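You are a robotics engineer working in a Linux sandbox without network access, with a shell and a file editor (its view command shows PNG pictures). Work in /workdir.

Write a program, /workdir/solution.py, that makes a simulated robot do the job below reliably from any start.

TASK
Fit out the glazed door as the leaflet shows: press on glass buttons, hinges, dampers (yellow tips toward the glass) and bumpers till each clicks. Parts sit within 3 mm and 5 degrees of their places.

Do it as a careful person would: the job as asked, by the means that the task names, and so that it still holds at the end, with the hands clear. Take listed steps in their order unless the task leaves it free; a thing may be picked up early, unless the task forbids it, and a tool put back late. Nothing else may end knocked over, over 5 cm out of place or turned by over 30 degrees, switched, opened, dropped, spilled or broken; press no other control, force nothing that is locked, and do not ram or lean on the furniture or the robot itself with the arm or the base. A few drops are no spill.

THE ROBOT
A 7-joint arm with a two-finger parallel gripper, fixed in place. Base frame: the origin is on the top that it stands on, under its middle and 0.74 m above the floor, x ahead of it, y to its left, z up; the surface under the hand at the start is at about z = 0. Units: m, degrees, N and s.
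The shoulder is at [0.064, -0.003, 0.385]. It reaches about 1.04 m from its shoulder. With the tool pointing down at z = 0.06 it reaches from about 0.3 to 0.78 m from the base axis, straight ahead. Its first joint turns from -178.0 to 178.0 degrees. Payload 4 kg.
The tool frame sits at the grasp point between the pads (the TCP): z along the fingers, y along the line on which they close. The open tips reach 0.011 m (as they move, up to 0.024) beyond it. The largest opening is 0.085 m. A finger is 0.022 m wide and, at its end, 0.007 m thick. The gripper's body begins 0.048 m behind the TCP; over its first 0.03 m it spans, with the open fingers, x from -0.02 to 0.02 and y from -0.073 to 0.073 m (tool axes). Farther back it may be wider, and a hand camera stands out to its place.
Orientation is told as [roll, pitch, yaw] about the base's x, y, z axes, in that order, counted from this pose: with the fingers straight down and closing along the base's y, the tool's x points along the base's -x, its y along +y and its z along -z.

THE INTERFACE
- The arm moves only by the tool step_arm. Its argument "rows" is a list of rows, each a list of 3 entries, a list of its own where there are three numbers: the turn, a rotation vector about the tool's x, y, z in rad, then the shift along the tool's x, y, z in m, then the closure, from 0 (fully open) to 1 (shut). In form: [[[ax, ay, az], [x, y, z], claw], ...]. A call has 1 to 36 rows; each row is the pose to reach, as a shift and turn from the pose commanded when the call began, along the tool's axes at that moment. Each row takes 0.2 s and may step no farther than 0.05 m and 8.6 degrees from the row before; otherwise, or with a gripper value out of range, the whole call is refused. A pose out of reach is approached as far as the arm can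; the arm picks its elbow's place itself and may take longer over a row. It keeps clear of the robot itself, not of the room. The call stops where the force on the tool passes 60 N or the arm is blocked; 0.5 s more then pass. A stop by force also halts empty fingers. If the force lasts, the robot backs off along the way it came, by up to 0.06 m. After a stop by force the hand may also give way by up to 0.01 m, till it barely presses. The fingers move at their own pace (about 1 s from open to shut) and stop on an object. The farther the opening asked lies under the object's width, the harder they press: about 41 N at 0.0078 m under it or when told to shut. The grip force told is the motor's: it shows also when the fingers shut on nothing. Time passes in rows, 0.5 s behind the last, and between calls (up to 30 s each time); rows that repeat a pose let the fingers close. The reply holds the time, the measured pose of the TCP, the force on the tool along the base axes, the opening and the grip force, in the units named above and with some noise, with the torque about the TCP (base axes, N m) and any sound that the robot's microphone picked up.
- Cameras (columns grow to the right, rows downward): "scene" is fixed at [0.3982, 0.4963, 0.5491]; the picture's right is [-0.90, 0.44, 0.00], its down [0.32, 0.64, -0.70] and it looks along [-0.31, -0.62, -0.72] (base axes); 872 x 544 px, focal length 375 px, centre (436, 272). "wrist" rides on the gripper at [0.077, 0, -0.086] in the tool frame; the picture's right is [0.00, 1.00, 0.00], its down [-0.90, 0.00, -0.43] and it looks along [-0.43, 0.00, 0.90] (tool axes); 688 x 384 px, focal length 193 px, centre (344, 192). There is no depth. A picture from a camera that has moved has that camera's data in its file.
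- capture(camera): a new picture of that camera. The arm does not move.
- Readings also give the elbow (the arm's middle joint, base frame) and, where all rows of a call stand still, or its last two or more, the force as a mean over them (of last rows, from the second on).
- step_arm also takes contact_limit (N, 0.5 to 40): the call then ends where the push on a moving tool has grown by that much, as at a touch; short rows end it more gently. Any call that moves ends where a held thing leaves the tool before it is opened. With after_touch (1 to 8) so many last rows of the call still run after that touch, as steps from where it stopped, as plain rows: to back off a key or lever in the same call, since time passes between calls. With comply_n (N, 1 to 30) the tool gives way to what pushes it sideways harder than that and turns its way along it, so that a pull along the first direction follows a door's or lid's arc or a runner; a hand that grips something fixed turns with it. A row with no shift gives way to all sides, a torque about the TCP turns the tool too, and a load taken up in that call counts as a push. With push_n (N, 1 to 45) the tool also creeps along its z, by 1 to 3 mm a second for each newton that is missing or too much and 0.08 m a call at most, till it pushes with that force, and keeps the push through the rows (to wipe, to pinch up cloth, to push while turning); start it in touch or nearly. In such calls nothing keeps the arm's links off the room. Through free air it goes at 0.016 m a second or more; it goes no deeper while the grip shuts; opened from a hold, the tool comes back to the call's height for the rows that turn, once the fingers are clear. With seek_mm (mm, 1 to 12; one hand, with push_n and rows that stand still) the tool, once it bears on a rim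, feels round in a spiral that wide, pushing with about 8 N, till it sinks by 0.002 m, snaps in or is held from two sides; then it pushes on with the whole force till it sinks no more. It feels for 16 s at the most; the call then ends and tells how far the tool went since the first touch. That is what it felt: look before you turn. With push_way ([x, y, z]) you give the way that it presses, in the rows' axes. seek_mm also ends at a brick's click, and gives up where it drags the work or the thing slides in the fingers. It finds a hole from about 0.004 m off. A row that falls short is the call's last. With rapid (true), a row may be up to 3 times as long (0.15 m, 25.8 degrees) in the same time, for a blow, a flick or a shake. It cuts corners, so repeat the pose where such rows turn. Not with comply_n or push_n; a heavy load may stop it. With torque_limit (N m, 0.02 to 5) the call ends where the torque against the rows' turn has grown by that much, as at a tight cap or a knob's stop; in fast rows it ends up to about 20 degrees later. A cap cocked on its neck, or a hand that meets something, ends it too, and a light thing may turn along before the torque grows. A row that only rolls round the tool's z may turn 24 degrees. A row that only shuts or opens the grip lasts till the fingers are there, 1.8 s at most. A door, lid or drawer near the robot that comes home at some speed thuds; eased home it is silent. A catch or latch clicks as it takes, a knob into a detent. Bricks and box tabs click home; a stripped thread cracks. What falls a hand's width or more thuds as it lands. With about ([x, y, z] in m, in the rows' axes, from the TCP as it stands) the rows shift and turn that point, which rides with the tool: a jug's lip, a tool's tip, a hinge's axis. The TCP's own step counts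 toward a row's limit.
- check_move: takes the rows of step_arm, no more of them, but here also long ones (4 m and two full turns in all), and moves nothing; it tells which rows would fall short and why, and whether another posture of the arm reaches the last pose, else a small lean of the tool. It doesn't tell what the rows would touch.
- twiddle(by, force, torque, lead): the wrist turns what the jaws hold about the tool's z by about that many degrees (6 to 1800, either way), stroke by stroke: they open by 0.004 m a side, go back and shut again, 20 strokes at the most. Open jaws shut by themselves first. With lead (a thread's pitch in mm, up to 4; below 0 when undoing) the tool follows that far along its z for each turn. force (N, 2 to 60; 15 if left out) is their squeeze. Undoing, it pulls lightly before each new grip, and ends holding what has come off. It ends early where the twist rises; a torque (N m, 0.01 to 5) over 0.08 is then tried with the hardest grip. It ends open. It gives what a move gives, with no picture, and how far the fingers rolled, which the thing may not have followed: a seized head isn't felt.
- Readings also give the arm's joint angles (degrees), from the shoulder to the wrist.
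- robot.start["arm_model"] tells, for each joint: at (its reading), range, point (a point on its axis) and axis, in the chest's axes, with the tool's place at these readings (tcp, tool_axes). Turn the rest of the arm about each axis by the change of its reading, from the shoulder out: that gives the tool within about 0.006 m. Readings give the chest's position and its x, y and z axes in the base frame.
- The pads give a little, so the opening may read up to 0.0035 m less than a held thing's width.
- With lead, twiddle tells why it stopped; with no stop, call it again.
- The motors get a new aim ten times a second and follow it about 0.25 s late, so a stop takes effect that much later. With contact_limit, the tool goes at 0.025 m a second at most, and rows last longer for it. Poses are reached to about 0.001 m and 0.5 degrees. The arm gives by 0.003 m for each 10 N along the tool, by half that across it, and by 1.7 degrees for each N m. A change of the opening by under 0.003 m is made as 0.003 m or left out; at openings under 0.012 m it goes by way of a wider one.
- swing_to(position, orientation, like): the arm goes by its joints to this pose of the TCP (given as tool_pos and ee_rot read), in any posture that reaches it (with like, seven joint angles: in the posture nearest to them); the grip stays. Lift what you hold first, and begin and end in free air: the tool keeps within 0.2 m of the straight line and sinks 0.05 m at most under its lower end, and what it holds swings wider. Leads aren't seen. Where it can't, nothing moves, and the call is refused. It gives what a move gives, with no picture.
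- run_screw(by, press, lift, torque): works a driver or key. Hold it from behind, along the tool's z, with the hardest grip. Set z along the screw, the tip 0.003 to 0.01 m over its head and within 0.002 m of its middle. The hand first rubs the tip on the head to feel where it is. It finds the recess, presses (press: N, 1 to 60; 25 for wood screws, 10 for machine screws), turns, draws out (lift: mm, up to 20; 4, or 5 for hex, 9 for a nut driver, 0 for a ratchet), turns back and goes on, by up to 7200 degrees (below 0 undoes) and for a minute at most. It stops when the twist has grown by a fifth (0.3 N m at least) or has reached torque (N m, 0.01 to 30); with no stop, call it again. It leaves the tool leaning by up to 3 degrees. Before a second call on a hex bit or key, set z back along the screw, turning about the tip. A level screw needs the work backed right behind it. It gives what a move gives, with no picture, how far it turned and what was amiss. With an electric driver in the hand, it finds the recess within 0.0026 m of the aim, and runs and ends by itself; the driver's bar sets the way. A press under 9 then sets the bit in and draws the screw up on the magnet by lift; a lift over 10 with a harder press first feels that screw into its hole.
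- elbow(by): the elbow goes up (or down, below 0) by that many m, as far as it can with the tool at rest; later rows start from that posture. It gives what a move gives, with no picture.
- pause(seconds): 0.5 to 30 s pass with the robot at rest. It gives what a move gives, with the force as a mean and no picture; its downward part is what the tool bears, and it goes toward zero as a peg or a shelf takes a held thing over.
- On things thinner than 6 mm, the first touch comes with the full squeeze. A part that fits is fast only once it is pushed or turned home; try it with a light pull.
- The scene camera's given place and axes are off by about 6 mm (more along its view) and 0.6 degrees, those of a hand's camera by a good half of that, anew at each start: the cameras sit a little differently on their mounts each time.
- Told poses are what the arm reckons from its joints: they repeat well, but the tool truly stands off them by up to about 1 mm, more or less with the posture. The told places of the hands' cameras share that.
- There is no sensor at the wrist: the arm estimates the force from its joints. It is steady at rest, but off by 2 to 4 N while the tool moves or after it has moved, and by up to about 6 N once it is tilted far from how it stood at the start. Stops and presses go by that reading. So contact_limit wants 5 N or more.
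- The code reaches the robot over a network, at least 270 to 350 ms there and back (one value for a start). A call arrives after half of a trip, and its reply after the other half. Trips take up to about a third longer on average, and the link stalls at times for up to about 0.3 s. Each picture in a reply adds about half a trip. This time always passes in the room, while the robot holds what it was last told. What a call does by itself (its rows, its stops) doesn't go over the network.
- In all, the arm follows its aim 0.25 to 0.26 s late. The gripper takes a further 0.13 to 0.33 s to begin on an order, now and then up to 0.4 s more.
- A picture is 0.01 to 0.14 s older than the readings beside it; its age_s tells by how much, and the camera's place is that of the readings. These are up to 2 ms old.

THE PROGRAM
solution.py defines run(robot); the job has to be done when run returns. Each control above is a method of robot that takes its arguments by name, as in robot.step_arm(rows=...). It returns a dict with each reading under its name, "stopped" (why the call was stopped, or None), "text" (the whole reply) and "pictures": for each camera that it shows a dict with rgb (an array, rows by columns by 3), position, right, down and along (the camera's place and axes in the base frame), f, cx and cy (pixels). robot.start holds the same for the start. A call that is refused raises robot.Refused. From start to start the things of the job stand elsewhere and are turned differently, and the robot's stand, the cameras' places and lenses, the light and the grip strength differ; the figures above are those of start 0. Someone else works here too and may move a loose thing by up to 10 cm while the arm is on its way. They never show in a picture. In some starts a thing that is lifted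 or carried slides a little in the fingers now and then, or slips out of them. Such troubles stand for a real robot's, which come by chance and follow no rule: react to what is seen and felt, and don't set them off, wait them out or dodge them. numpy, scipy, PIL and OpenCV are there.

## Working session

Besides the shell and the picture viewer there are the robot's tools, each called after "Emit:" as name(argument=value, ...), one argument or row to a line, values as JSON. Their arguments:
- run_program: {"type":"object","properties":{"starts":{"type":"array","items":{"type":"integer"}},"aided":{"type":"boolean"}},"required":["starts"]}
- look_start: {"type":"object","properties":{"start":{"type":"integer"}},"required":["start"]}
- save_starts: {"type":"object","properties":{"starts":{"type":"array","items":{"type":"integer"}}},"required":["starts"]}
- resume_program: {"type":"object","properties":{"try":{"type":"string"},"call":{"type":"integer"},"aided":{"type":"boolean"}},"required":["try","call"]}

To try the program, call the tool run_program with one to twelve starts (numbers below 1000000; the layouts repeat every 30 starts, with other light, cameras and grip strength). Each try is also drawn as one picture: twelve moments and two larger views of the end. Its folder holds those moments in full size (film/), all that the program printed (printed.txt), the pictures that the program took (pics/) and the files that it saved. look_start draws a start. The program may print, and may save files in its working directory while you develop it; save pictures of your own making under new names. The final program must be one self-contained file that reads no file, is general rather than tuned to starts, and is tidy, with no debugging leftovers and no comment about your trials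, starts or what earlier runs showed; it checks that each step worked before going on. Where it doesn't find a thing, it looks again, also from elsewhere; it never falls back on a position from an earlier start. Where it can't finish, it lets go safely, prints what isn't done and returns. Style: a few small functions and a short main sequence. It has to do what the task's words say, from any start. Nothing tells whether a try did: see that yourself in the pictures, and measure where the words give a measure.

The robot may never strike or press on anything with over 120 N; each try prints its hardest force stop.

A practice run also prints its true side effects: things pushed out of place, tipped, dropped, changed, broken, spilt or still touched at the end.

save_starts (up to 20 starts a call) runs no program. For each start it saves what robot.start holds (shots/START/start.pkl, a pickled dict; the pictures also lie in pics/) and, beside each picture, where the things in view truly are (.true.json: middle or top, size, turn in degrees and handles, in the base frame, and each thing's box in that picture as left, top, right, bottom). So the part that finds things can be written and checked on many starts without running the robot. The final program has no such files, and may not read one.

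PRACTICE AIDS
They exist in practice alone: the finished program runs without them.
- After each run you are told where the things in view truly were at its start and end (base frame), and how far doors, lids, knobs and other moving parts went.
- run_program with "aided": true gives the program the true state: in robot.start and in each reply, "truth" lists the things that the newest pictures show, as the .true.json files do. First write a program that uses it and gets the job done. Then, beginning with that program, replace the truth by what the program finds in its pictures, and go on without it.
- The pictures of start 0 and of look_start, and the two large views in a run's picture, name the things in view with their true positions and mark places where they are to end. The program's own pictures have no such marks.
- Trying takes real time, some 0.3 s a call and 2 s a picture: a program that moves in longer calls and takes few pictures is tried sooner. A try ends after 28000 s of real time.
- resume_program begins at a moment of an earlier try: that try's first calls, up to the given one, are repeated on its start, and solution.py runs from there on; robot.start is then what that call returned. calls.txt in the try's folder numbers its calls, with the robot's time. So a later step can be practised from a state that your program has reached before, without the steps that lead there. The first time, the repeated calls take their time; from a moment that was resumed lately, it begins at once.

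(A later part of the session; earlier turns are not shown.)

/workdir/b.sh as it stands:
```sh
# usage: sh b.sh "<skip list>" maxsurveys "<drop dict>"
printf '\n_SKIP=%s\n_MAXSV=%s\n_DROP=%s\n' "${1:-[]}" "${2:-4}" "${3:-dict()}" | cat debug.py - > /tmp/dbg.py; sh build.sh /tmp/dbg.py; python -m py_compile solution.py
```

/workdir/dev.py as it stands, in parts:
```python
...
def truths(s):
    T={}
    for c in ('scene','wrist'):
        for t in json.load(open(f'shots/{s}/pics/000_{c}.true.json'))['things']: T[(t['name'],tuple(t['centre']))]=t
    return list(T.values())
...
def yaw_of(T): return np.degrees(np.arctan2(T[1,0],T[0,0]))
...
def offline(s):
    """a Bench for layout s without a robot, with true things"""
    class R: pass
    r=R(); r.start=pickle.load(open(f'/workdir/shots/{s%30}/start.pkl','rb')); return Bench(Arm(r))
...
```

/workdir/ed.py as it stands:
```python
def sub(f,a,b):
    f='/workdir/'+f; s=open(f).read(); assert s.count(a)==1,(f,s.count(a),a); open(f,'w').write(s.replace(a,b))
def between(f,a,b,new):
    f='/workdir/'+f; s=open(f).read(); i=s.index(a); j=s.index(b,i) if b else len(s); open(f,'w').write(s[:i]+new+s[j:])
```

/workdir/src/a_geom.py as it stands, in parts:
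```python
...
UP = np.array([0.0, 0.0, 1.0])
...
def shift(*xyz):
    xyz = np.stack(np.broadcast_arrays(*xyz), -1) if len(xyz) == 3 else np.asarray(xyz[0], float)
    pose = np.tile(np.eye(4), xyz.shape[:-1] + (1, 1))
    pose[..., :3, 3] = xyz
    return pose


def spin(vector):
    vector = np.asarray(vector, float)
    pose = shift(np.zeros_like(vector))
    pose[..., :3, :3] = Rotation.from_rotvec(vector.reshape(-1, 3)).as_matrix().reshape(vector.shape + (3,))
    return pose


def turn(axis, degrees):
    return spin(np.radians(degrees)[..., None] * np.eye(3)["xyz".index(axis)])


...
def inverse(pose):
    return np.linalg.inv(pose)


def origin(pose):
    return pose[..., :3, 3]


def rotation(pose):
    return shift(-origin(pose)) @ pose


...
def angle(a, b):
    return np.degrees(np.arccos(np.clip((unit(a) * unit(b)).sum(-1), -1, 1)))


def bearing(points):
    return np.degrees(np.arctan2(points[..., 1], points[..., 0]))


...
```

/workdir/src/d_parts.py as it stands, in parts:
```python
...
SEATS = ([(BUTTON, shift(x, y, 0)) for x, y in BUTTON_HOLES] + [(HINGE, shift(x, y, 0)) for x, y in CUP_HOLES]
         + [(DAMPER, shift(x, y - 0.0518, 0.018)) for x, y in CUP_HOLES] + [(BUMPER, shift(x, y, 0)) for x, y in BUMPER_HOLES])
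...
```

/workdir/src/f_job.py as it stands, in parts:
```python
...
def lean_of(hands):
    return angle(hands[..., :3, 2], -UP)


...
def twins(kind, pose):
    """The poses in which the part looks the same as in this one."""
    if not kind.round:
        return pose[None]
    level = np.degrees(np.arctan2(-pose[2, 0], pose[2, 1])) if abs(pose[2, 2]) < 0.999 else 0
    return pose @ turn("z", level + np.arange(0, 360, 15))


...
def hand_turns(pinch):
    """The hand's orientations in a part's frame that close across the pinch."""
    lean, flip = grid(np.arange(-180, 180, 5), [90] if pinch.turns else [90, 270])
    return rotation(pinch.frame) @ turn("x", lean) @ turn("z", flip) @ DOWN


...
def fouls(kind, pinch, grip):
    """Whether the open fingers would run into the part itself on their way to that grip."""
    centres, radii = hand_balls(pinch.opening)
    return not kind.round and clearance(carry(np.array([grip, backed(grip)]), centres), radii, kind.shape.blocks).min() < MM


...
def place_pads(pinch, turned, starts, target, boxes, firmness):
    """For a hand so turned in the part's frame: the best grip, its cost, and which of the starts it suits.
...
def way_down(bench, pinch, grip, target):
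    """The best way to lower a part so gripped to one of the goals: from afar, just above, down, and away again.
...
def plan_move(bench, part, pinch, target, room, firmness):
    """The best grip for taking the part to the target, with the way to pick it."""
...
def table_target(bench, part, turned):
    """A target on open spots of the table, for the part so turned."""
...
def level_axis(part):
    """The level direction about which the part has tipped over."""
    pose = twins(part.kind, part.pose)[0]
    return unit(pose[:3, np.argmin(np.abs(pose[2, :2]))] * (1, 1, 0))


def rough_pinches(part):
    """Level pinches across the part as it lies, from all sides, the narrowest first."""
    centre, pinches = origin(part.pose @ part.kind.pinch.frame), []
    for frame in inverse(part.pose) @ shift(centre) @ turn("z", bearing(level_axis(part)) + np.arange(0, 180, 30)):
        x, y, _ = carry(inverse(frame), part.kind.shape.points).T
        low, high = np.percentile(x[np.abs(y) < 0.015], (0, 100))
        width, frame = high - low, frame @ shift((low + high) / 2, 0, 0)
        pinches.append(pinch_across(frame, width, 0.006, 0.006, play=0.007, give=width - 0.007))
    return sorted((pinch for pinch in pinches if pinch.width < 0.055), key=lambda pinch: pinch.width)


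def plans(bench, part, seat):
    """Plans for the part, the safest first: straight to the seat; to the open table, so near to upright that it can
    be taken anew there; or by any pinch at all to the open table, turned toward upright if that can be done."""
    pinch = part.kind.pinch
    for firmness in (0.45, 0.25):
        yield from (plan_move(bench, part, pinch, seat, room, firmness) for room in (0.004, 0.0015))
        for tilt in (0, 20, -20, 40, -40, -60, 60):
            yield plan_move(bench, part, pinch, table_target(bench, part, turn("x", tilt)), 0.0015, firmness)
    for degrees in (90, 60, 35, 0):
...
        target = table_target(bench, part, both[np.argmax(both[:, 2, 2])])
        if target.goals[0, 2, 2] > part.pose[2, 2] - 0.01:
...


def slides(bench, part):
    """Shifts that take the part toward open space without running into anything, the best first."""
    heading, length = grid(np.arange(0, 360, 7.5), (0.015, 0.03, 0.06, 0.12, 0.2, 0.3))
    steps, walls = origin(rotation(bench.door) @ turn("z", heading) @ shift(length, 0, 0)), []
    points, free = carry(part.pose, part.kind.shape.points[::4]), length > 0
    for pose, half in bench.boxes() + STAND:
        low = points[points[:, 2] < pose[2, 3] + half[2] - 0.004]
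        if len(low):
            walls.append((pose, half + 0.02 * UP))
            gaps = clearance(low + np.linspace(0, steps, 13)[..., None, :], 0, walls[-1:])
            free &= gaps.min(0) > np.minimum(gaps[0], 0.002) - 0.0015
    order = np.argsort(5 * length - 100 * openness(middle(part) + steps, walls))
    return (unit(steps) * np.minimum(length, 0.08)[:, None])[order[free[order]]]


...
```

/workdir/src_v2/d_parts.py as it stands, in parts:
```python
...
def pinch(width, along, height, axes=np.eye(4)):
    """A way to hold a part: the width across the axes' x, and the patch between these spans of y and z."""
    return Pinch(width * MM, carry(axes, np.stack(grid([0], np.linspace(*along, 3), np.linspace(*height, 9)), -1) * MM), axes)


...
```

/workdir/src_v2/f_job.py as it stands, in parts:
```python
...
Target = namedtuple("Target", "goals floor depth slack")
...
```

```bash
cd /workdir; python - <<'EOF'
from ed import *
sub('src/f_job.py','''    centre, pinches = origin(part.pose @ part.kind.pinch.frame), []
    for frame in inverse(part.pose) @ shift(centre) @ turn("z", bearing(level_axis(part)) + np.arange(0, 180, 30)):''',
'''    centre, pinches = origin(part.pose @ part.kind.pinch.frame), []
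    headings = bearing(level_axis(part)) + np.arange(0, 180, 30 if part.kind.round else 90)
    for frame in inverse(part.pose) @ shift(centre) @ turn("z", headings):''')
between('src/f_job.py','    for degrees in (90, 60, 35, 0):','def slides','''    for degrees in np.unique(np.minimum((0, 35, 60, 90, 110), angle(part.pose[:3, 2], UP)))[::-1]:
        both = spin(np.radians([[degrees], [-degrees]]) * level_axis(part)) @ rotation(part.pose)
        target = table_target(bench, part, both[np.argmax(both[:, 2, 2])])
        yield from (plan_move(bench, part, pinch, target, 0.001, 0.4) for pinch in rough_pinches(part))


''')
EOF
export OMP_NUM_THREADS=1; (python resttest.py 033_start9 1 "glass button,bumper" > o1.txt 2>&1 &) ; timeout 560 python resttest.py 033_start9 2 "hinge,damper"; sleep 10; cat o1.txt; sh b.sh "[]" 3 "{'glass button':1,'hinge':1,'damper':1,'bumper':1}"
```

```text
hinge 90 [-1.   0.3] | T30 w14 c3.5 l5 6s | T30 w14 c3.7 l10 17s | T30 w14 c3.4 l0 6s
hinge 90 [1.  0.3] | T30 w14 c2.8 l0 5s | T30 w14 c3.6 l10 16s | T30 w14 c3.2 l0 6s
hinge 180 [0. 0.] | T60 w16 c7.4 l65 2s | T60 w16 c7.7 l50 8s | T60 w16 c7.2 l65 2s
hinge 159 [ 0.  -0.4] | T40 w16 c7.4 l39 3s | T40 w16 c7.0 l64 4s | T40 w16 c7.1 l39 3s
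damper 90 [-1.  0.] | T0 w49 c4.1 l50 9s | T30 w49 c4.5 l0 24s | T0 w49 c4.1 l40 9s
damper 90 [1. 0.] | T0 w49 c4.2 l35 7s | T0 w49 c4.1 l50 17s | T30 w49 c3.0 l5 15s
damper 90 [0. 1.] | S w22 c3.7 l40 0s | S w22 c4.0 l45 1s | S w22 c4.0 l25 1s
damper 180 [-0.  0.] | T70 w21 c6.0 l50 12s | T70 w49 c6.9 l65 16s | T70 w49 c9.1 l45 12s
glass button 90 [0. 1.] | S w26 c5.0 l30 2s | T20 w26 c5.8 l5 15s | S w26 c5.4 l30 1s
glass button 180 [0. 0.] | T90 w26 c5.8 l30 14s | T70 w26 c7.0 l65 16s | T90 w26 c6.1 l50 12s
bumper 71 [0.  0.9] | S w14 c4.7 l6 1s | S w14 c5.2 l6 3s | S w14 c5.0 l6 2s
bumper 90 [0. 1.] | T0 w14 c4.4 l50 4s | T0 w14 c4.8 l50 8s | T20 w14 c4.4 l10 7s
bumper 134 [0.  0.7] | T40 w14 c5.6 l29 4s | T20 w14 c7.3 l49 4s | T40 w14 c5.4 l44 5s
bumper 180 [0. 0.] | T120 w14 c4.7 l0 11s | T90 w14 c6.8 l65 19s | T120 w14 c4.0 l0 13s
```

Emit:
run_program(
  starts=[10],
  aided=true,
)

```text
start 10: the program ran to its end; ended at 4413 s after 2215 calls; force stops 0; side effects: none; picture: runs/037_start10/film.png
truly, at the start (base frame, m): glass button middle [0.285, -0.221, 0.01], turned 124.0 degrees; glass button middle [0.514, -0.252, 0.01], turned -139.0 degrees; glass button middle [0.602, -0.152, 0.01], turned -129.0 degrees; glass button middle [0.416, -0.21, 0.01], turned 60.0 degrees; cup hinge middle [0.209, 0.453, 0.011], turned 151.0 degrees; cup hinge middle [-0.038, 0.515, 0.011], turned -166.0 degrees; clip-on damper middle [0.005, 0.338, 0.018], turned -17.0 degrees; clip-on damper middle [0.098, 0.325, 0.018], turned -33.0 degrees; door bumper middle [0.596, 0.039, 0.007], turned -23.0 degrees; door bumper middle [0.263, -0.167, 0.007], turned -123.0 degrees; peg block middle [0.526, -0.089, 0.009], turned -51.0 degrees
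truly, at the end (base frame, m): glass button middle [0.258, 0.314, 0.034], turned 26.0 degrees; glass button middle [0.392, 0.053, 0.034], turned -108.0 degrees; glass button middle [0.195, 0.251, 0.034], turned -107.0 degrees; glass button middle [0.456, 0.116, 0.034], turned -177.0 degrees; cup hinge middle [0.301, -0.003, 0.037], turned -45.0 degrees; cup hinge middle [-0.088, 0.507, 0.011], turned -50.0 degrees; clip-on damper middle [0.291, -0.013, 0.054], turned -45.0 degrees; clip-on damper middle [0.423, -0.283, 0.01], turned -154.0 degrees; door bumper middle [0.53, 0.148, 0.034], turned -27.0 degrees; glazed door middle [0.325, 0.184, 0.025], turned -45.0 degrees; leaflet middle [0.49, 0.429, 0.133], turned -47.0 degrees; hinge board middle [0.034, 0.344, 0.012], turned -49.0 degrees; peg block middle [0.526, -0.089, 0.009], turned -51.0 degrees
Trying again with a glass button: test drop.
Trying again with a glass button: test drop.
Trying again with a glass button: test drop.
Trying again with a glass button: test drop.
Trying again with a glass button: the glass button is no longer where it was.
Trying again with a hinge: test drop.
Trying again with a hinge: test drop.
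Trying again with a damper: test drop.
Trying again with a damper: test drop.
Trying again with a bumper: test drop.
Trying again with a bumper: test drop.
fitted 8 clicks 8 pops 0 real 2826
```

```bash
cd /workdir; grep -v "seat inf\|push\|lowered\|open 8\|door moved\|held w" runs/037_start10/log.txt | cut -c1-190
```

```text
[54 c24 r37] door [0.325 0.184 0.034] -44.92 [ 0.001  0.004  0.    -0.    -0.001  0.003]
[186 c94 r124] survey [('button', 416, -211, 0.94), ('button', 514, -252, 0.94), ('button', 285, -222, 0.84), ('button', 602, -151, 0.82), ('damper', 4, 338, 0.72), ('damper', 97, 325, 0.61)
[213 c102 r137] seen glass button [ 0.416 -0.211  0.01 ] tilt 0 score 0.95 err [ 0.3 -0.7 -0. ] true tilt 0 yaw 60.0
[213 c102 r137]   plan seat 0.9 room 0.004 0.45 leans 0 0 grip [ 0.  0. -3.]
[235 c114 r149]   TEST DROP at [ 0.473 -0.009  0.082]
[238 c116 r151]   ! deliver test drop
[252 c125 r160] seen glass button [ 0.46  -0.008  0.012] tilt 180 score 0.86 err [-0.3 -0.9  1.6] true tilt 180 yaw 52.0
[252 c125 r201]   plan table tilt 120 w 0.026 4.1 room 0.001 0.4 leans 5 56 grip [4.1 2.4 9.9]
[345 c158 r252] seen glass button [ 0.399 -0.236  0.01 ] tilt 180 score 0.87 err [-1.1  0.1 -0.2] true tilt 180 yaw 128.0
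[345 c158 r268]   plan table tilt 70 w 0.026 6.2 room 0.001 0.4 leans 60 50 grip [ 0.  -8.9 -0.4]
[434 c196 r316] seen glass button [ 0.403 -0.197  0.009] tilt 44 score 0.9 err [-0.5 -0.1  0.9] true tilt 43 yaw 149.0
[434 c196 r319]   plan seat 3.1 room 0.004 0.45 leans 1 45 grip [ 0.  10.3  4.4]
[508 c233 r366]   inspect 0.86 [ 0.2  0.5  1.   2.6  0.4 -0. ] err [-0.3 -0.6 -1.4] true tilt 0 yaw -177.0
[525 c243 r376]   press True
[531 c247 r380] DONE glass button
[544 c254 r389] seen glass button [ 0.514 -0.252  0.01 ] tilt 0 score 0.95 err [ 0.1 -0.1 -0. ] true tilt 0 yaw -139.0
[544 c254 r390]   plan seat 1.2 room 0.004 0.45 leans 0 0 grip [ 0.  0. -3.]
[566 c266 r402]   TEST DROP at [0.419 0.027 0.087]
[570 c268 r404]   ! deliver test drop
[589 c280 r417] seen glass button [0.437 0.034 0.044] tilt 180 score 0.84 err [ 0.3 -0.3 -0.2] true tilt 180 yaw -47.0
[589 c280 r423]   plan table tilt 60 w 0.026 7.5 room 0.0015 0.45 leans 70 50 grip [-0.   8.5 -1.7]
[670 c319 r461] seen glass button [ 0.391 -0.316  0.009] tilt 44 score 0.84 err [-0.1 -0.4  0.8] true tilt 44 yaw 177.0
[670 c319 r464]   plan seat 2.3 room 0.004 0.45 leans 1 45 grip [0.  9.  4.5]
[738 c354 r499]   inspect 0.83 [-0.1  0.2  1.6  2.   0.6  0.1] err [-0.1 -0.4 -1.4] true tilt 0 yaw -108.0
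[752 c361 r506]   press True
[758 c365 r510] DONE glass button
[772 c373 r517] seen glass button [ 0.284 -0.222  0.01 ] tilt 0 score 0.96 err [-0.6 -0.7  0. ] true tilt 0 yaw 124.0
[772 c373 r520]   plan seat 2.0 room 0.004 0.45 leans 10 10 grip [ 0.   6.3 -1.5]
[804 c386 r533]   TEST DROP at [ 0.373 -0.107  0.073]
[807 c388 r535]   ! deliver test drop
[822 c399 r544] seen glass button [ 0.354 -0.148  0.01 ] tilt 180 score 0.75 err [-0.5  0.  -0.2] true tilt 180 yaw 135.0
[822 c399 r565]   plan table tilt 90 w 0.026 5.9 room 0.001 0.4 leans 50 40 grip [0.  8.8 0.6]
[917 c437 r595] seen glass button [ 0.391 -0.313  0.013] tilt 90 score 0.74 err [ 0.  0. -0.] true tilt 90 yaw -157.0
[917 c437 r598]   plan seat 5.7 room 0.004 0.45 leans 35 55 grip [0.  5.9 6.3]
[1010 c483 r638]   inspect 0.86 [0.2 0.8 1.3 1.7 1.  0.4] err [-0.5  0.1 -1.4] true tilt 0 yaw 26.0
[1028 c493 r645]   press True
[1034 c497 r648] DONE glass button
[1047 c504 r654] seen glass button [ 0.602 -0.152  0.01 ] tilt 180 score 0.87 err [-0.1  0.2 -0.2] true tilt 180 yaw -129.0
[1047 c504 r682]   plan table tilt 90 w 0.026 5.9 room 0.001 0.4 leans 25 65 grip [-7.6  0.   4.3]
[1111 c522 r705]   TEST DROP at [ 0.433 -0.179  0.08 ]
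[1114 c524 r706]   ! deliver test drop
[1134 c536 r715] seen glass button [ 0.385 -0.186  0.01 ] tilt 180 score 0.81 err [-0.8 -0.4 -0.2] true tilt 180 yaw 127.0
[1134 c536 r728]   plan table tilt 70 w 0.026 6.8 room 0.001 0.4 leans 45 65 grip [-9.  -0.   1.3]
[1163 c544 r737]   near False [0.006] err [ 17.2 -50.4  -0.2] true tilt 180 yaw 127.0
[1163 c544 r737]   ! pick the glass button is no longer where it was
[1186 c556 r747] seen glass button [ 0.367 -0.136  0.01 ] tilt 180 score 0.85 err [-0.8 -0.2 -0.4] true tilt 180 yaw 127.0
[1186 c556 r761]   plan table tilt 70 w 0.026 6.2 room 0.001 0.4 leans 65 45 grip [ 0.  -8.5 -1.2]
[1266 c593 r794] seen glass button [ 0.487 -0.334  0.009] tilt 44 score 0.87 err [-1.   0.1  0.8] true tilt 44 yaw -176.0
[1266 c593 r797]   plan seat 2.2 room 0.004 0.45 leans 9 35 grip [0.  9.9 3. ]
[1341 c631 r831]   inspect 0.83 [-0.   0.6  1.1 -0.   0.1  0.7] err [-0.1 -0.5 -1.4] true tilt 0 yaw -107.0
[1365 c642 r840]   press True
[1380 c648 r846] DONE glass button
[1396 c658 r855] seen hinge [0.209 0.453 0.011] tilt 14 score 0.61 err [-0.4 -0.4  0.3] true tilt 13 yaw 151.0
[1396 c658 r856]   plan seat 2.0 room 0.004 0.45 leans 1 15 grip [ -0.  -38.7   3.9]
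[1434 c674 r871]   TEST DROP at [0.32  0.031 0.095]
[1437 c676 r872]   ! deliver test drop
[1453 c687 r888] seen hinge [0.32  0.034 0.043] tilt 19 score 0.56 err [ 0.2 -0.5  0.2] true tilt 19 yaw -31.0
[1453 c687 r890]   plan seat 3.1 room 0.004 0.45 leans 8 25 grip [ -0.  -40.1   5.7]
[1507 c713 r913] DONE hinge
[1520 c720 r922] seen hinge [-0.038  0.514  0.011] tilt 13 score 0.63 err [-0.  -1.   0.3] true tilt 13 yaw -166.0
[1520 c720 r928]   plan table tilt 0 w 0.016 2.0 room 0.0015 0.45 leans 18 5 grip [  0.  -35.1   0.5]
[1555 c733 r941]   TEST DROP at [-0.062  0.523  0.062]
[1558 c735 r942]   ! deliver test drop
[1575 c746 r953] seen hinge [-0.062  0.532  0.01 ] tilt 15 score 0.58 err [-0.4 -1.1 -0.9] true tilt 13 yaw 157.0
[1575 c746 r956]   plan table tilt 0 w 0.016 1.0 room 0.0015 0.45 leans 20 5 grip [  0.  -34.5   2.1]
[1631 c774 r985] seen hinge [-0.055  0.538  0.01 ] tilt 15 score 0.59 err [-0.8 -0.5 -0.5] true tilt 13 yaw 128.0
[1631 c774 r989]   plan table tilt 0 w 0.016 1.1 room 0.0015 0.45 leans 20 5 grip [  0.  -35.2   1.5]
[1682 c798 r1013] seen hinge [-0.054  0.538  0.011] tilt 13 score 0.62 err [-1.4 -0.7  0.3] true tilt 13 yaw 126.0
[1682 c798 r1017]   plan table tilt 0 w 0.016 1.1 room 0.0015 0.45 leans 18 5 grip [  0.  -35.1   0.5]
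[1737 c826 r1045] seen hinge [-0.055  0.538  0.011] tilt 14 score 0.62 err [-0.7 -0.5  0.2] true tilt 13 yaw 126.0
[1737 c826 r1049]   plan table tilt 0 w 0.016 1.1 room 0.0015 0.45 leans 19 5 grip [  0.  -35.1   0.5]
[1790 c851 r1075] seen hinge [-0.054  0.539  0.011] tilt 14 score 0.61 err [-1.4 -0.1  0.3] true tilt 13 yaw 127.0
[1790 c851 r1078]   plan table tilt 0 w 0.016 1.1 room 0.0015 0.45 leans 4 10 grip [  0.  -37.6   1.6]
[1854 c881 r1106] seen hinge [-0.061  0.538  0.011] tilt 14 score 0.64 err [-0.2 -1.4  0.3] true tilt 13 yaw -114.0
[1854 c881 r1111]   plan table tilt 0 w 0.016 1.6 room 0.0015 0.45 leans 11 25 grip [  0.  -39.8   2.8]
[1917 c910 r1153] seen hinge [-0.116  0.533  0.011] tilt 14 score 0.61 err [ 0.7 -0.8  0. ] true tilt 13 yaw -47.0
[1917 c910 r1159]   plan table tilt 0 w 0.016 1.7 room 0.0015 0.45 leans 1 15 grip [  0.  -38.6   1.3]
[1978 c939 r1199] seen hinge [-0.088  0.505  0.011] tilt 14 score 0.67 err [ 0.2 -0.6  0.1] true tilt 13 yaw -49.0
[1978 c939 r1205]   plan table tilt 0 w 0.016 1.7 room 0.0015 0.45 leans 6 20 grip [  0.  -39.2   2.1]
[2036 c966 r1238] seen hinge [-0.116  0.534  0.011] tilt 14 score 0.61 err [ 0.4 -0.1  0.1] true tilt 13 yaw -48.0
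[2036 c966 r1242]   plan table tilt 0 w 0.016 1.7 room 0.0015 0.45 leans 1 15 grip [  0.  -38.6   1.3]
[2094 c995 r1276] seen hinge [-0.088  0.506  0.011] tilt 14 score 0.66 err [ 0.6 -0.1  0.1] true tilt 13 yaw -50.0
[2094 c995 r1281]   plan table tilt 0 w 0.016 1.7 room 0.0015 0.45 leans 6 20 grip [  0.  -39.2   2.1]
[2148 c1021 r1316] seen hinge [-0.115  0.534  0.011] tilt 14 score 0.62 err [ 0.6 -0.4  0. ] true tilt 13 yaw -48.0
[2148 c1021 r1322]   plan table tilt 0 w 0.016 1.7 room 0.0015 0.45 leans 1 15 grip [  0.  -38.6   1.3]
[2209 c1050 r1360] seen hinge [-0.087  0.507  0.011] tilt 14 score 0.67 err [ 0.6 -0.3  0.2] true tilt 13 yaw -50.0
[2209 c1050 r1364]   plan table tilt 0 w 0.016 1.7 room 0.0015 0.45 leans 6 20 grip [  0.  -39.2   2.1]
[2268 c1079 r1400] seen hinge [-0.116  0.534  0.011] tilt 14 score 0.61 err [ 0.5 -0.3 -0. ] true tilt 13 yaw -49.0
[2268 c1079 r1405]   plan table tilt 0 w 0.016 1.7 room 0.0015 0.45 leans 1 15 grip [  0.  -38.6   1.3]
[2327 c1108 r1443] seen hinge [-0.088  0.506  0.011] tilt 14 score 0.67 err [ 0.5  0.1 -0. ] true tilt 13 yaw -52.0
[2327 c1108 r1451]   plan table tilt 0 w 0.016 1.8 room 0.0015 0.45 leans 6 20 grip [  0.  -39.1   2.5]
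[2389 c1137 r1490] seen hinge [-0.116  0.534  0.011] tilt 14 score 0.62 err [-0.1 -0.  -0. ] true tilt 13 yaw -48.0
[2389 c1137 r1495]   plan table tilt 0 w 0.016 1.7 room 0.0015 0.45 leans 1 15 grip [  0.  -38.6   1.3]
[2445 c1164 r1534] seen hinge [-0.088  0.505  0.011] tilt 14 score 0.67 err [ 0.6 -0.5  0. ] true tilt 13 yaw -50.0
[2445 c1164 r1541]   plan table tilt 0 w 0.016 1.7 room 0.0015 0.45 leans 6 20 grip [  0.  -39.2   2.1]
[2506 c1193 r1576] seen hinge [-0.116  0.534  0.011] tilt 14 score 0.62 err [ 0.1  0.1 -0.1] true tilt 13 yaw -47.0
[2506 c1193 r1583]   plan table tilt 0 w 0.016 1.7 room 0.0015 0.45 leans 1 15 grip [  0.  -38.6   1.3]
[2565 c1220 r1619] seen hinge [-0.088  0.507  0.011] tilt 14 score 0.67 err [-0.  -0.4  0.1] true tilt 13 yaw -48.0
[2565 c1220 r1626]   plan table tilt 0 w 0.016 1.7 room 0.0015 0.45 leans 6 20 grip [  0.  -39.2   2.1]
[2626 c1249 r1660] seen hinge [-0.116  0.534  0.011] tilt 14 score 0.62 err [ 0.5 -0.1  0.1] true tilt 13 yaw -48.0
[2626 c1249 r1665]   plan table tilt 0 w 0.016 1.7 room 0.0015 0.45 leans 1 15 grip [  0.  -38.6   1.3]
[2670 c1268 r1688]   ! install a hinge could not be fitted
[2670 c1268 r1688] GAVE UP a hinge could not be fitted
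[2686 c1279 r1699] seen damper [0.005 0.338 0.018] tilt 0 score 0.69 err [-0.5 -0.1 -0.3] true tilt 0 yaw -17.0
[2686 c1279 r1700]   plan seat 2.1 room 0.004 0.45 leans 20 20 grip [-0.  -3.8 -2.2]
[2719 c1293 r1716]   TEST DROP at [0.29  0.13  0.091]
[2722 c1295 r1717]   ! deliver test drop
[2735 c1304 r1728] seen damper [0.295 0.138 0.044] tilt 0 score 0.66 err [-0.1  0.  -0.4] true tilt 0 yaw -35.0
[2735 c1304 r1728]   plan seat 1.4 room 0.004 0.45 leans 15 15 grip [ 0.  -2.3 -2.7]
[2788 c1331 r1761] DONE damper
[2800 c1338 r1771] seen damper [0.098 0.325 0.018] tilt 0 score 0.66 err [-0.  -0.5 -0.3] true tilt 0 yaw -33.0
[2800 c1338 r1781]   plan table tilt 0 w 0.022 1.7 room 0.0015 0.45 leans 10 10 grip [ 0.  -1.7 -3.8]
[2847 c1354 r1806]   TEST DROP at [ 0.453 -0.205  0.08 ]
[2847 c1355 r1807]     step_arm heard thud stopped None w 0.0283
[2851 c1356 r1808]   ! deliver test drop
[2864 c1365 r1818] seen damper [ 0.456 -0.214  0.01 ] tilt 0 score 0.58 err [-0.5 -0.3 -0.3] true tilt 0 yaw -150.0
[2864 c1365 r1821]   plan table tilt 0 w 0.022 0.9 room 0.0015 0.45 leans 0 0 grip [ 0.   0.  -2.5]
[2923 c1396 r1859] seen damper [ 0.423 -0.284  0.01 ] tilt 0 score 0.68 err [-1.  -0.5 -0.5] true tilt 0 yaw -154.0
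[2923 c1396 r1861]   plan table tilt 0 w 0.022 0.4 room 0.0015 0.45 leans 0 0 grip [ 0.  0. -2.]
[2974 c1425 r1896] seen damper [ 0.423 -0.284  0.01 ] tilt 0 score 0.67 err [-0.4 -0.7 -0.4] true tilt 0 yaw -154.0
[2974 c1425 r1898]   plan table tilt 0 w 0.022 0.4 room 0.0015 0.45 leans 0 0 grip [ 0.  0. -2.]
[3019 c1450 r1929] seen damper [ 0.423 -0.284  0.01 ] tilt 0 score 0.68 err [-0.7 -0.2 -0.5] true tilt 0 yaw -154.0
[3019 c1450 r1930]   plan table tilt 0 w 0.022 0.4 room 0.0015 0.45 leans 0 0 grip [ 0.  0. -2.]
[3066 c1478 r1961] seen damper [ 0.423 -0.284  0.01 ] tilt 0 score 0.67 err [-1.1 -1.  -0.5] true tilt 0 yaw -154.0
[3066 c1478 r1963]   plan table tilt 0 w 0.022 0.4 room 0.0015 0.45 leans 0 0 grip [ 0.  0. -2.]
[3114 c1506 r1993] seen damper [ 0.423 -0.284  0.009] tilt 0 score 0.67 err [-0.6 -0.5 -0.5] true tilt 0 yaw -154.0
[3114 c1506 r1995]   plan table tilt 0 w 0.022 0.4 room 0.0015 0.45 leans 0 0 grip [ 0.  0. -2.]
[3164 c1535 r2027] seen damper [ 0.423 -0.284  0.01 ] tilt 0 score 0.67 err [-1.1 -0.6 -0.4] true tilt 0 yaw -154.0
[3164 c1535 r2029]   plan table tilt 0 w 0.022 0.4 room 0.0015 0.45 leans 0 0 grip [ 0.  0. -2.]
[3212 c1564 r2058] seen damper [ 0.424 -0.283  0.01 ] tilt 0 score 0.68 err [-1.2 -1.  -0.5] true tilt 0 yaw -153.0
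[3212 c1564 r2059]   plan table tilt 0 w 0.022 0.4 room 0.0015 0.45 leans 0 0 grip [ 0.  0. -2.]
[3262 c1593 r2090] seen damper [ 0.423 -0.284  0.01 ] tilt 0 score 0.67 err [-0.7 -0.8 -0.4] true tilt 0 yaw -154.0
[3262 c1593 r2092]   plan table tilt 0 w 0.022 0.4 room 0.0015 0.45 leans 0 0 grip [ 0.  0. -2.]
[3312 c1622 r2126] seen damper [ 0.423 -0.284  0.01 ] tilt 0 score 0.67 err [-0.2 -0.5 -0.5] true tilt 0 yaw -154.0
[3312 c1622 r2128]   plan table tilt 0 w 0.022 0.4 room 0.0015 0.45 leans 0 0 grip [ 0.  0. -2.]
[3362 c1651 r2162] seen damper [ 0.423 -0.283  0.01 ] tilt 0 score 0.67 err [-1.  -0.4 -0.4] true tilt 0 yaw -153.0
[3362 c1651 r2164]   plan table tilt 0 w 0.022 0.4 room 0.0015 0.45 leans 0 0 grip [ 0.  0. -2.]
[3409 c1677 r2192] seen damper [ 0.424 -0.284  0.01 ] tilt 0 score 0.67 err [-1.  -0.3 -0.5] true tilt 0 yaw -154.0
[3409 c1677 r2194]   plan table tilt 0 w 0.022 0.4 room 0.0015 0.45 leans 0 0 grip [ 0.  0. -2.]
[3456 c1704 r2223] seen damper [ 0.424 -0.285  0.01 ] tilt 0 score 0.67 err [-0.4 -0.6 -0.4] true tilt 0 yaw -154.0
[3456 c1704 r2225]   plan table tilt 0 w 0.022 0.4 room 0.0015 0.45 leans 0 0 grip [ 0.  0. -2.]
[3504 c1732 r2255] seen damper [ 0.423 -0.284  0.01 ] tilt 0 score 0.69 err [-1.1 -0.2 -0.4] true tilt 0 yaw -154.0
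[3504 c1732 r2256]   plan table tilt 0 w 0.022 0.4 room 0.0015 0.45 leans 0 0 grip [ 0.  0. -2.]
[3552 c1761 r2286] seen damper [ 0.424 -0.283  0.01 ] tilt 0 score 0.66 err [-0.4 -0.3 -0.5] true tilt 0 yaw -154.0
[3552 c1761 r2288]   plan table tilt 0 w 0.022 0.4 room 0.0015 0.45 leans 0 0 grip [ 0.  0. -2.]
[3601 c1790 r2319] seen damper [ 0.422 -0.283  0.01 ] tilt 0 score 0.66 err [-1.  -0.1 -0.5] true tilt 0 yaw -153.0
[3601 c1790 r2320]   plan table tilt 0 w 0.022 0.4 room 0.0015 0.45 leans 0 0 grip [ 0.  0. -2.]
[3647 c1816 r2347] seen damper [ 0.423 -0.284  0.009] tilt 0 score 0.66 err [-1.  -0.9 -0.5] true tilt 0 yaw -154.0
[3647 c1816 r2349]   plan table tilt 0 w 0.022 0.4 room 0.0015 0.45 leans 0 0 grip [ 0.  0. -2.]
[3696 c1845 r2380] seen damper [ 0.422 -0.284  0.01 ] tilt 0 score 0.66 err [-0.9 -0.8 -0.4] true tilt 0 yaw -154.0
[3696 c1845 r2381]   plan table tilt 0 w 0.022 0.4 room 0.0015 0.45 leans 0 0 grip [ 0.  0. -2.]
[3744 c1874 r2410] seen damper [ 0.423 -0.284  0.009] tilt 0 score 0.68 err [-0.7 -0.3 -0.5] true tilt 0 yaw -154.0
[3744 c1874 r2411]   plan table tilt 0 w 0.022 0.4 room 0.0015 0.45 leans 0 0 grip [ 0.  0. -2.]
[3780 c1893 r2431]   ! install a damper could not be fitted
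[3780 c1893 r2431] GAVE UP a damper could not be fitted
[3794 c1903 r2440] seen bumper [ 0.262 -0.167  0.007] tilt 90 score 0.65 err [-0.7 -0.2 -0.1] true tilt 90 yaw -123.0
[3794 c1903 r2447]   plan table tilt 0 w 0.014 5.5 room 0.0015 0.45 leans 35 55 grip [ 0.   0.2 -5.1]
[3842 c1922 r2474]   TEST DROP at [ 0.439 -0.323  0.078]
[3845 c1924 r2476]   ! deliver test drop
[3864 c1936 r2486] seen bumper [ 0.447 -0.319  0.007] tilt 71 score 0.04 err [-62.3  51.1  -2.4] true tilt 180 yaw -62.0
[3872 c1942 r2490]   scan 2
[3882 c1949 r2497] seen bumper [ 0.508 -0.37   0.009] tilt 180 score 0.66 err [-0.7  0.5 -0. ] true tilt 180 yaw -62.0
[3882 c1949 r2510]   plan table tilt 120 w 0.014 4.1 room 0.001 0.4 leans 0 60 grip [5.8 3.4 8. ]
[3960 c1984 r2557] seen bumper [ 0.527 -0.324  0.007] tilt 90 score 0.7 err [-0.8 -0.1 -0.1] true tilt 90 yaw -114.0
[3960 c1984 r2564]   plan table tilt 0 w 0.014 4.8 room 0.0015 0.45 leans 25 65 grip [ 0.  -1.5 -4.3]
[4040 c2020 r2612] seen bumper [ 0.488 -0.403  0.007] tilt 71 score 0.69 err [-0.7 -0.3  0.5] true tilt 71 yaw -155.0
[4040 c2020 r2615]   plan seat 4.1 room 0.004 0.45 leans 6 65 grip [-0.  -7.4  7. ]
[4131 c2064 r2670]   inspect 0.87 [ 0.6  0.5  1.4  0.1  0.1 -0. ] err [-0.2  0.1 -1.4] true tilt 0 yaw -27.0
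[4147 c2074 r2679]   press True
[4153 c2078 r2683] DONE bumper
[4169 c2088 r2689] seen bumper [0.596 0.039 0.007] tilt 90 score 0.66 err [-0.2 -0.4 -0.1] true tilt 90 yaw -23.0
[4169 c2088 r2697]   plan table tilt 0 w 0.014 4.5 room 0.0015 0.45 leans 50 40 grip [-0.  -2.2 -6. ]
[4210 c2104 r2714]   TEST DROP at [ 0.587 -0.031  0.069]
[4214 c2106 r2716]   ! deliver test drop
[4232 c2118 r2727] seen bumper [ 0.581 -0.037  0.027] tilt 134 score 0.13 err [-12.5 -46.4  20.5] true tilt 90 yaw -177.0
[4242 c2124 r2732]   scan 2
[4252 c2131 r2738] seen bumper [0.593 0.008 0.007] tilt 90 score 0.56 err [-0.3 -0.6 -0.1] true tilt 90 yaw -177.0
[4252 c2131 r2745]   plan table tilt 0 w 0.014 4.0 room 0.0015 0.45 leans 50 40 grip [ 0.   2.2 -6. ]
[4326 c2168 r2783] seen bumper [ 0.649 -0.227  0.009] tilt 0 score 0.8 err [-1.1 -0.1 -0.1] true tilt 0 yaw 161.0
[4326 c2168 r2783]   plan seat 0.8 room 0.004 0.45 leans 0 0 grip [ 0.  0. -3.]
[4391 c2203 r2813]   inspect 0.89 [-0.2  0.6  1.4 -0.7  0.   0. ] err [-0.6 -0.8 -1.4] true tilt 0 yaw 178.0
[4405 c2211 r2821]   press True
[4412 c2215 r2826] DONE bumper
```

View /workdir/runs/037_start10/film.png

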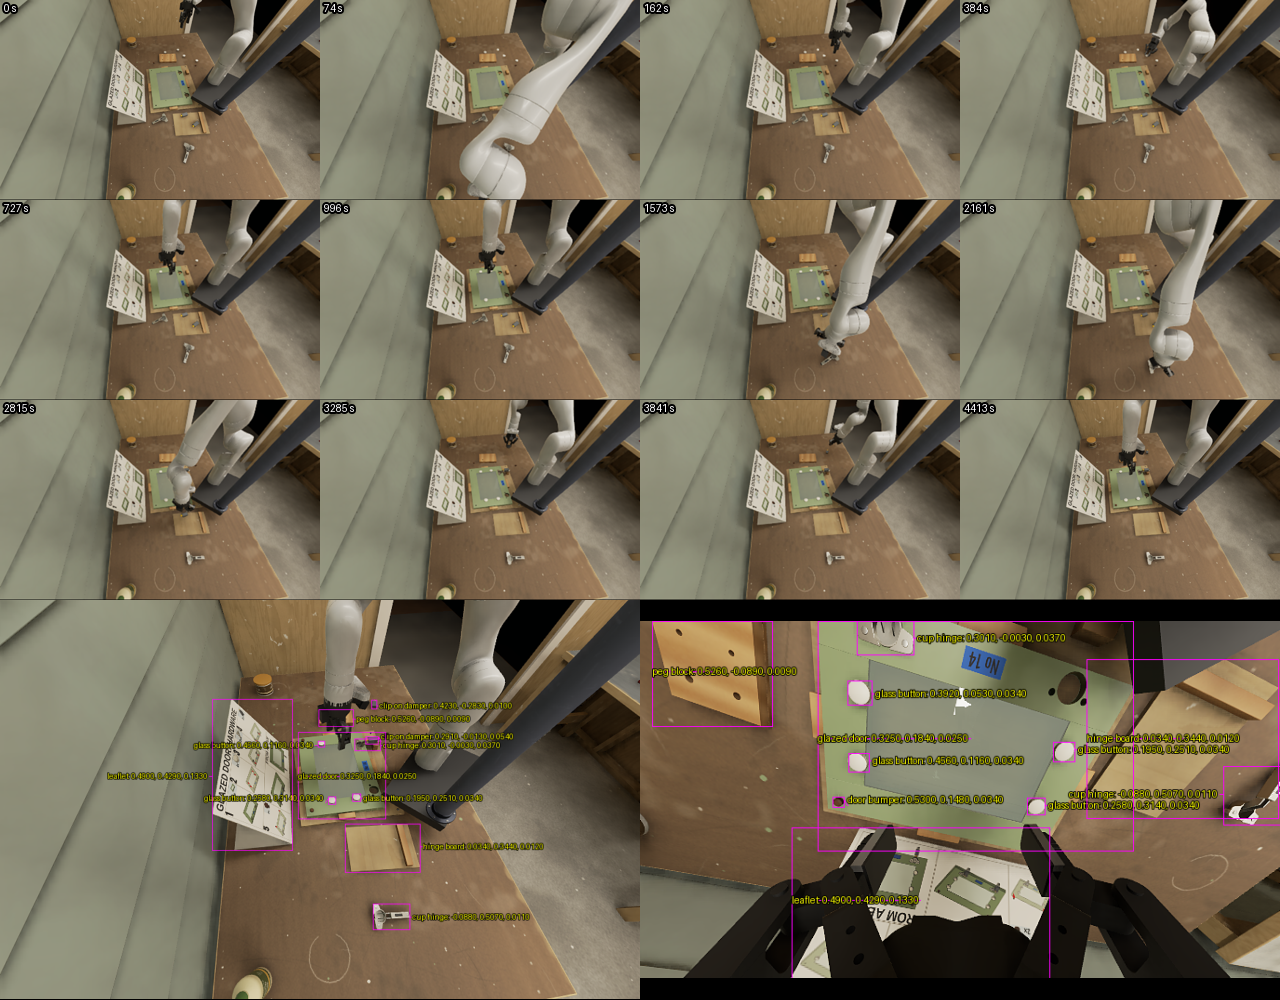

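```bash
cd /workdir; export OMP_NUM_THREADS=1; cat > seattest.py <<'EOF'
from dev import *
def door_of(s):
    T=[t for t in truths(s) if t['name']=='glazed door']
    return None if not T else shift(*T[0]['centre'][:2],.034)@turn('z',T[0]['yaw'])
if __name__=='__main__':
  for s in eval(sys.argv[1]):
    b=offline(s); b.door=door_of(s)
    if b.door is None: print(s,'no door'); continue
    line=f"{s} {origin(b.door)[:2]} {yaw_of(b.door):.0f}"
    for k,seat in SEATS:
        T=Target(twins(k,b.door@seat),b.door[2,3],k.depth,k.slack); ok=[]
        if not k.round:
            for t in hand_turns(k.pinch):
                if lean_of(T.goals[0]@t)>87: continue
                g,c,_=place_pads(k.pinch,t,T.goals[:1],T,[],.25)
                if np.isfinite(c) and np.isfinite(way_down(b,k.pinch,g,T).cost):
                    ok.append((round(np.degrees(np.arctan2(t[1,2],-t[2,2]))),'f'*int(fouls(k,k.pinch,g)),'c' if t[1,0]>0 else 'a'))
            line+=f" | {k.name[0]}"
            for side in 'ac':
                L=[o[0] for o in ok if o[2]==side and not o[1]]; line+=f" {side}[{min(L)},{max(L)}]" if L else f" {side}-"
            if any(o[1] for o in ok): line+=f" f{[o[0] for o in ok if o[1]]}"
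        b.done.append((k,seat))
    print(line,flush=True)
EOF
(python seattest.py "range(15)" > o1.txt 2>&1 &) ; timeout 560 python seattest.py "range(15,30)"; sleep 10; cat o1.txt
```

```text
15 [ 0.31 -0.2 ] -90 | h a[-60,60] c[-50,75] | h a[-60,-25] c[-50,-25] | d a[-65,65] c[-50,85] | d a[-65,-30] c[-50,-30]
16 [ 0.36 -0.1 ] -90 | h a[-60,60] c[-50,75] | h a[-60,-20] c[-50,-20] | d a[-65,65] c[-50,85] | d a[-65,-25] c[-50,-25]
17 [0.325 0.184] -45 | h a[-60,-5] c[-50,65] | h a- c- | d a[-65,-10] c[-50,65] | d a- c-
18 [ 0.36 -0.1 ] -90 | h a[-60,60] c[-50,75] | h a[-60,-20] c[-50,-20] | d a[-65,65] c[-50,85] | d a[-65,-25] c[-50,-25]
19 [ 0.36 -0.1 ] -90 | h a[-60,60] c[-50,75] | h a[-60,-20] c[-50,-20] | d a[-65,65] c[-50,85] | d a[-65,-25] c[-50,-25]
20 no door
21 [0.36 0.1 ] -90 | h a[-60,-20] c[-50,-20] | h a[-60,0] c[-50,0] | d a[-65,-25] c[-50,-25] | d a[-65,0] c[-50,0]
22 [ 0.36 -0.1 ] -90 | h a[-60,60] c[-50,75] | h a[-60,-20] c[-50,-20] | d a[-65,65] c[-50,85] | d a[-65,-25] c[-50,-25]
23 [0.361 0.148] -45 | h a[-60,60] c[-50,75] | h a[-60,-15] c[-50,-15] | d a[-65,65] c[-50,85] | d a[-65,-20] c[-50,-20]
24 [ 0.36 -0.25] -90 | h a[-60,60] c[-50,75] | h a[-60,-15] c[-50,-15] | d a[-65,65] c[-50,85] | d a[-65,-15] c[-50,-15]
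25 [ 0.36 -0.1 ] -90 | h a[-60,60] c[-50,75] | h a[-60,-20] c[-50,-20] | d a[-65,65] c[-50,85] | d a[-65,-25] c[-50,-25]
26 [0.36 0.1 ] -90 | h a[-60,-20] c[-50,-20] | h a[-60,0] c[-50,0] | d a[-65,-25] c[-50,-25] | d a[-65,0] c[-50,0]
27 [ 0.36 -0.1 ] -90 | h a[-60,60] c[-50,75] | h a[-60,-20] c[-50,-20] | d a[-65,65] c[-50,85] | d a[-65,-25] c[-50,-25]
28 [ 0.31 -0.25] -90 | h a[-60,60] c[-50,75] | h a[-60,-20] c[-50,-20] | d a[-65,65] c[-50,85] | d a[-65,-25] c[-50,-25]
29 no door
0 [0.396 0.113] -45 | h a[-60,60] c[-50,75] | h a[-60,-15] c[-50,-15] | d a[-65,65] c[-50,85] | d a[-65,-20] c[-50,-20]
1 [ 0.36 -0.1 ] -90 | h a[-60,60] c[-50,75] | h a[-60,-20] c[-50,-20] | d a[-65,65] c[-50,85] | d a[-65,-25] c[-50,-25]
2 [0.361 0.149] -45 | h a[-60,60] c[-50,75] | h a[-60,-15] c[-50,-15] | d a[-65,65] c[-50,85] | d a[-65,-20] c[-50,-20]
3 [ 0.36 -0.25] -90 | h a[-60,60] c[-50,75] | h a[-60,-15] c[-50,-15] | d a[-65,65] c[-50,85] | d a[-65,-15] c[-50,-15]
4 [ 0.36 -0.1 ] -90 | h a[-60,60] c[-50,75] | h a[-60,-20] c[-50,-20] | d a[-65,65] c[-50,85] | d a[-65,-25] c[-50,-25]
5 [0.36 0.2 ] -90 | h a[-60,-20] c[-50,-20] | h a[-60,60] c[-50,70] | d a[-65,-20] c[-50,-20] | d a[-65,65] c[-50,65]
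6 [0.396 0.113] -45 | h a[-60,60] c[-50,75] | h a[-60,-15] c[-50,-15] | d a[-65,65] c[-50,85] | d a[-65,-20] c[-50,-20]
7 [0.36 0.  ] -90 | h a[-60,-15] c[-50,-15] | h a[-60,-15] c[-50,-15] | d a[-65,-20] c[-50,-20] | d a[-65,-20] c[-50,-20]
8 [0.396 0.113] -45 | h a[-60,60] c[-50,75] | h a[-60,-15] c[-50,-15] | d a[-65,65] c[-50,85] | d a[-65,-20] c[-50,-20]
9 [ 0.36 -0.1 ] -90 | h a[-60,60] c[-50,75] | h a[-60,-20] c[-50,-20] | d a[-65,65] c[-50,85] | d a[-65,-25] c[-50,-25]
10 no door
11 [0.467 0.043] -45 | h a[-60,60] c[-50,75] | h a[-60,-10] c[-50,-10] | d a[-65,65] c[-50,85] | d a[-65,-10] c[-50,-10]
12 [ 0.36 -0.15] -90 | h a[-60,60] c[-50,75] | h a[-60,-20] c[-50,-20] | d a[-65,65] c[-50,85] | d a[-65,-25] c[-50,-25]
13 [0.36 0.  ] -90 | h a[-60,-15] c[-50,-15] | h a[-60,-15] c[-50,-15] | d a[-65,-20] c[-50,-20] | d a[-65,-20] c[-50,-20]
14 [ 0.36 -0.15] -90 | h a[-60,60] c[-50,75] | h a[-60,-20] c[-50,-20] | d a[-65,65] c[-50,85] | d a[-65,-25] c[-50,-25]
```

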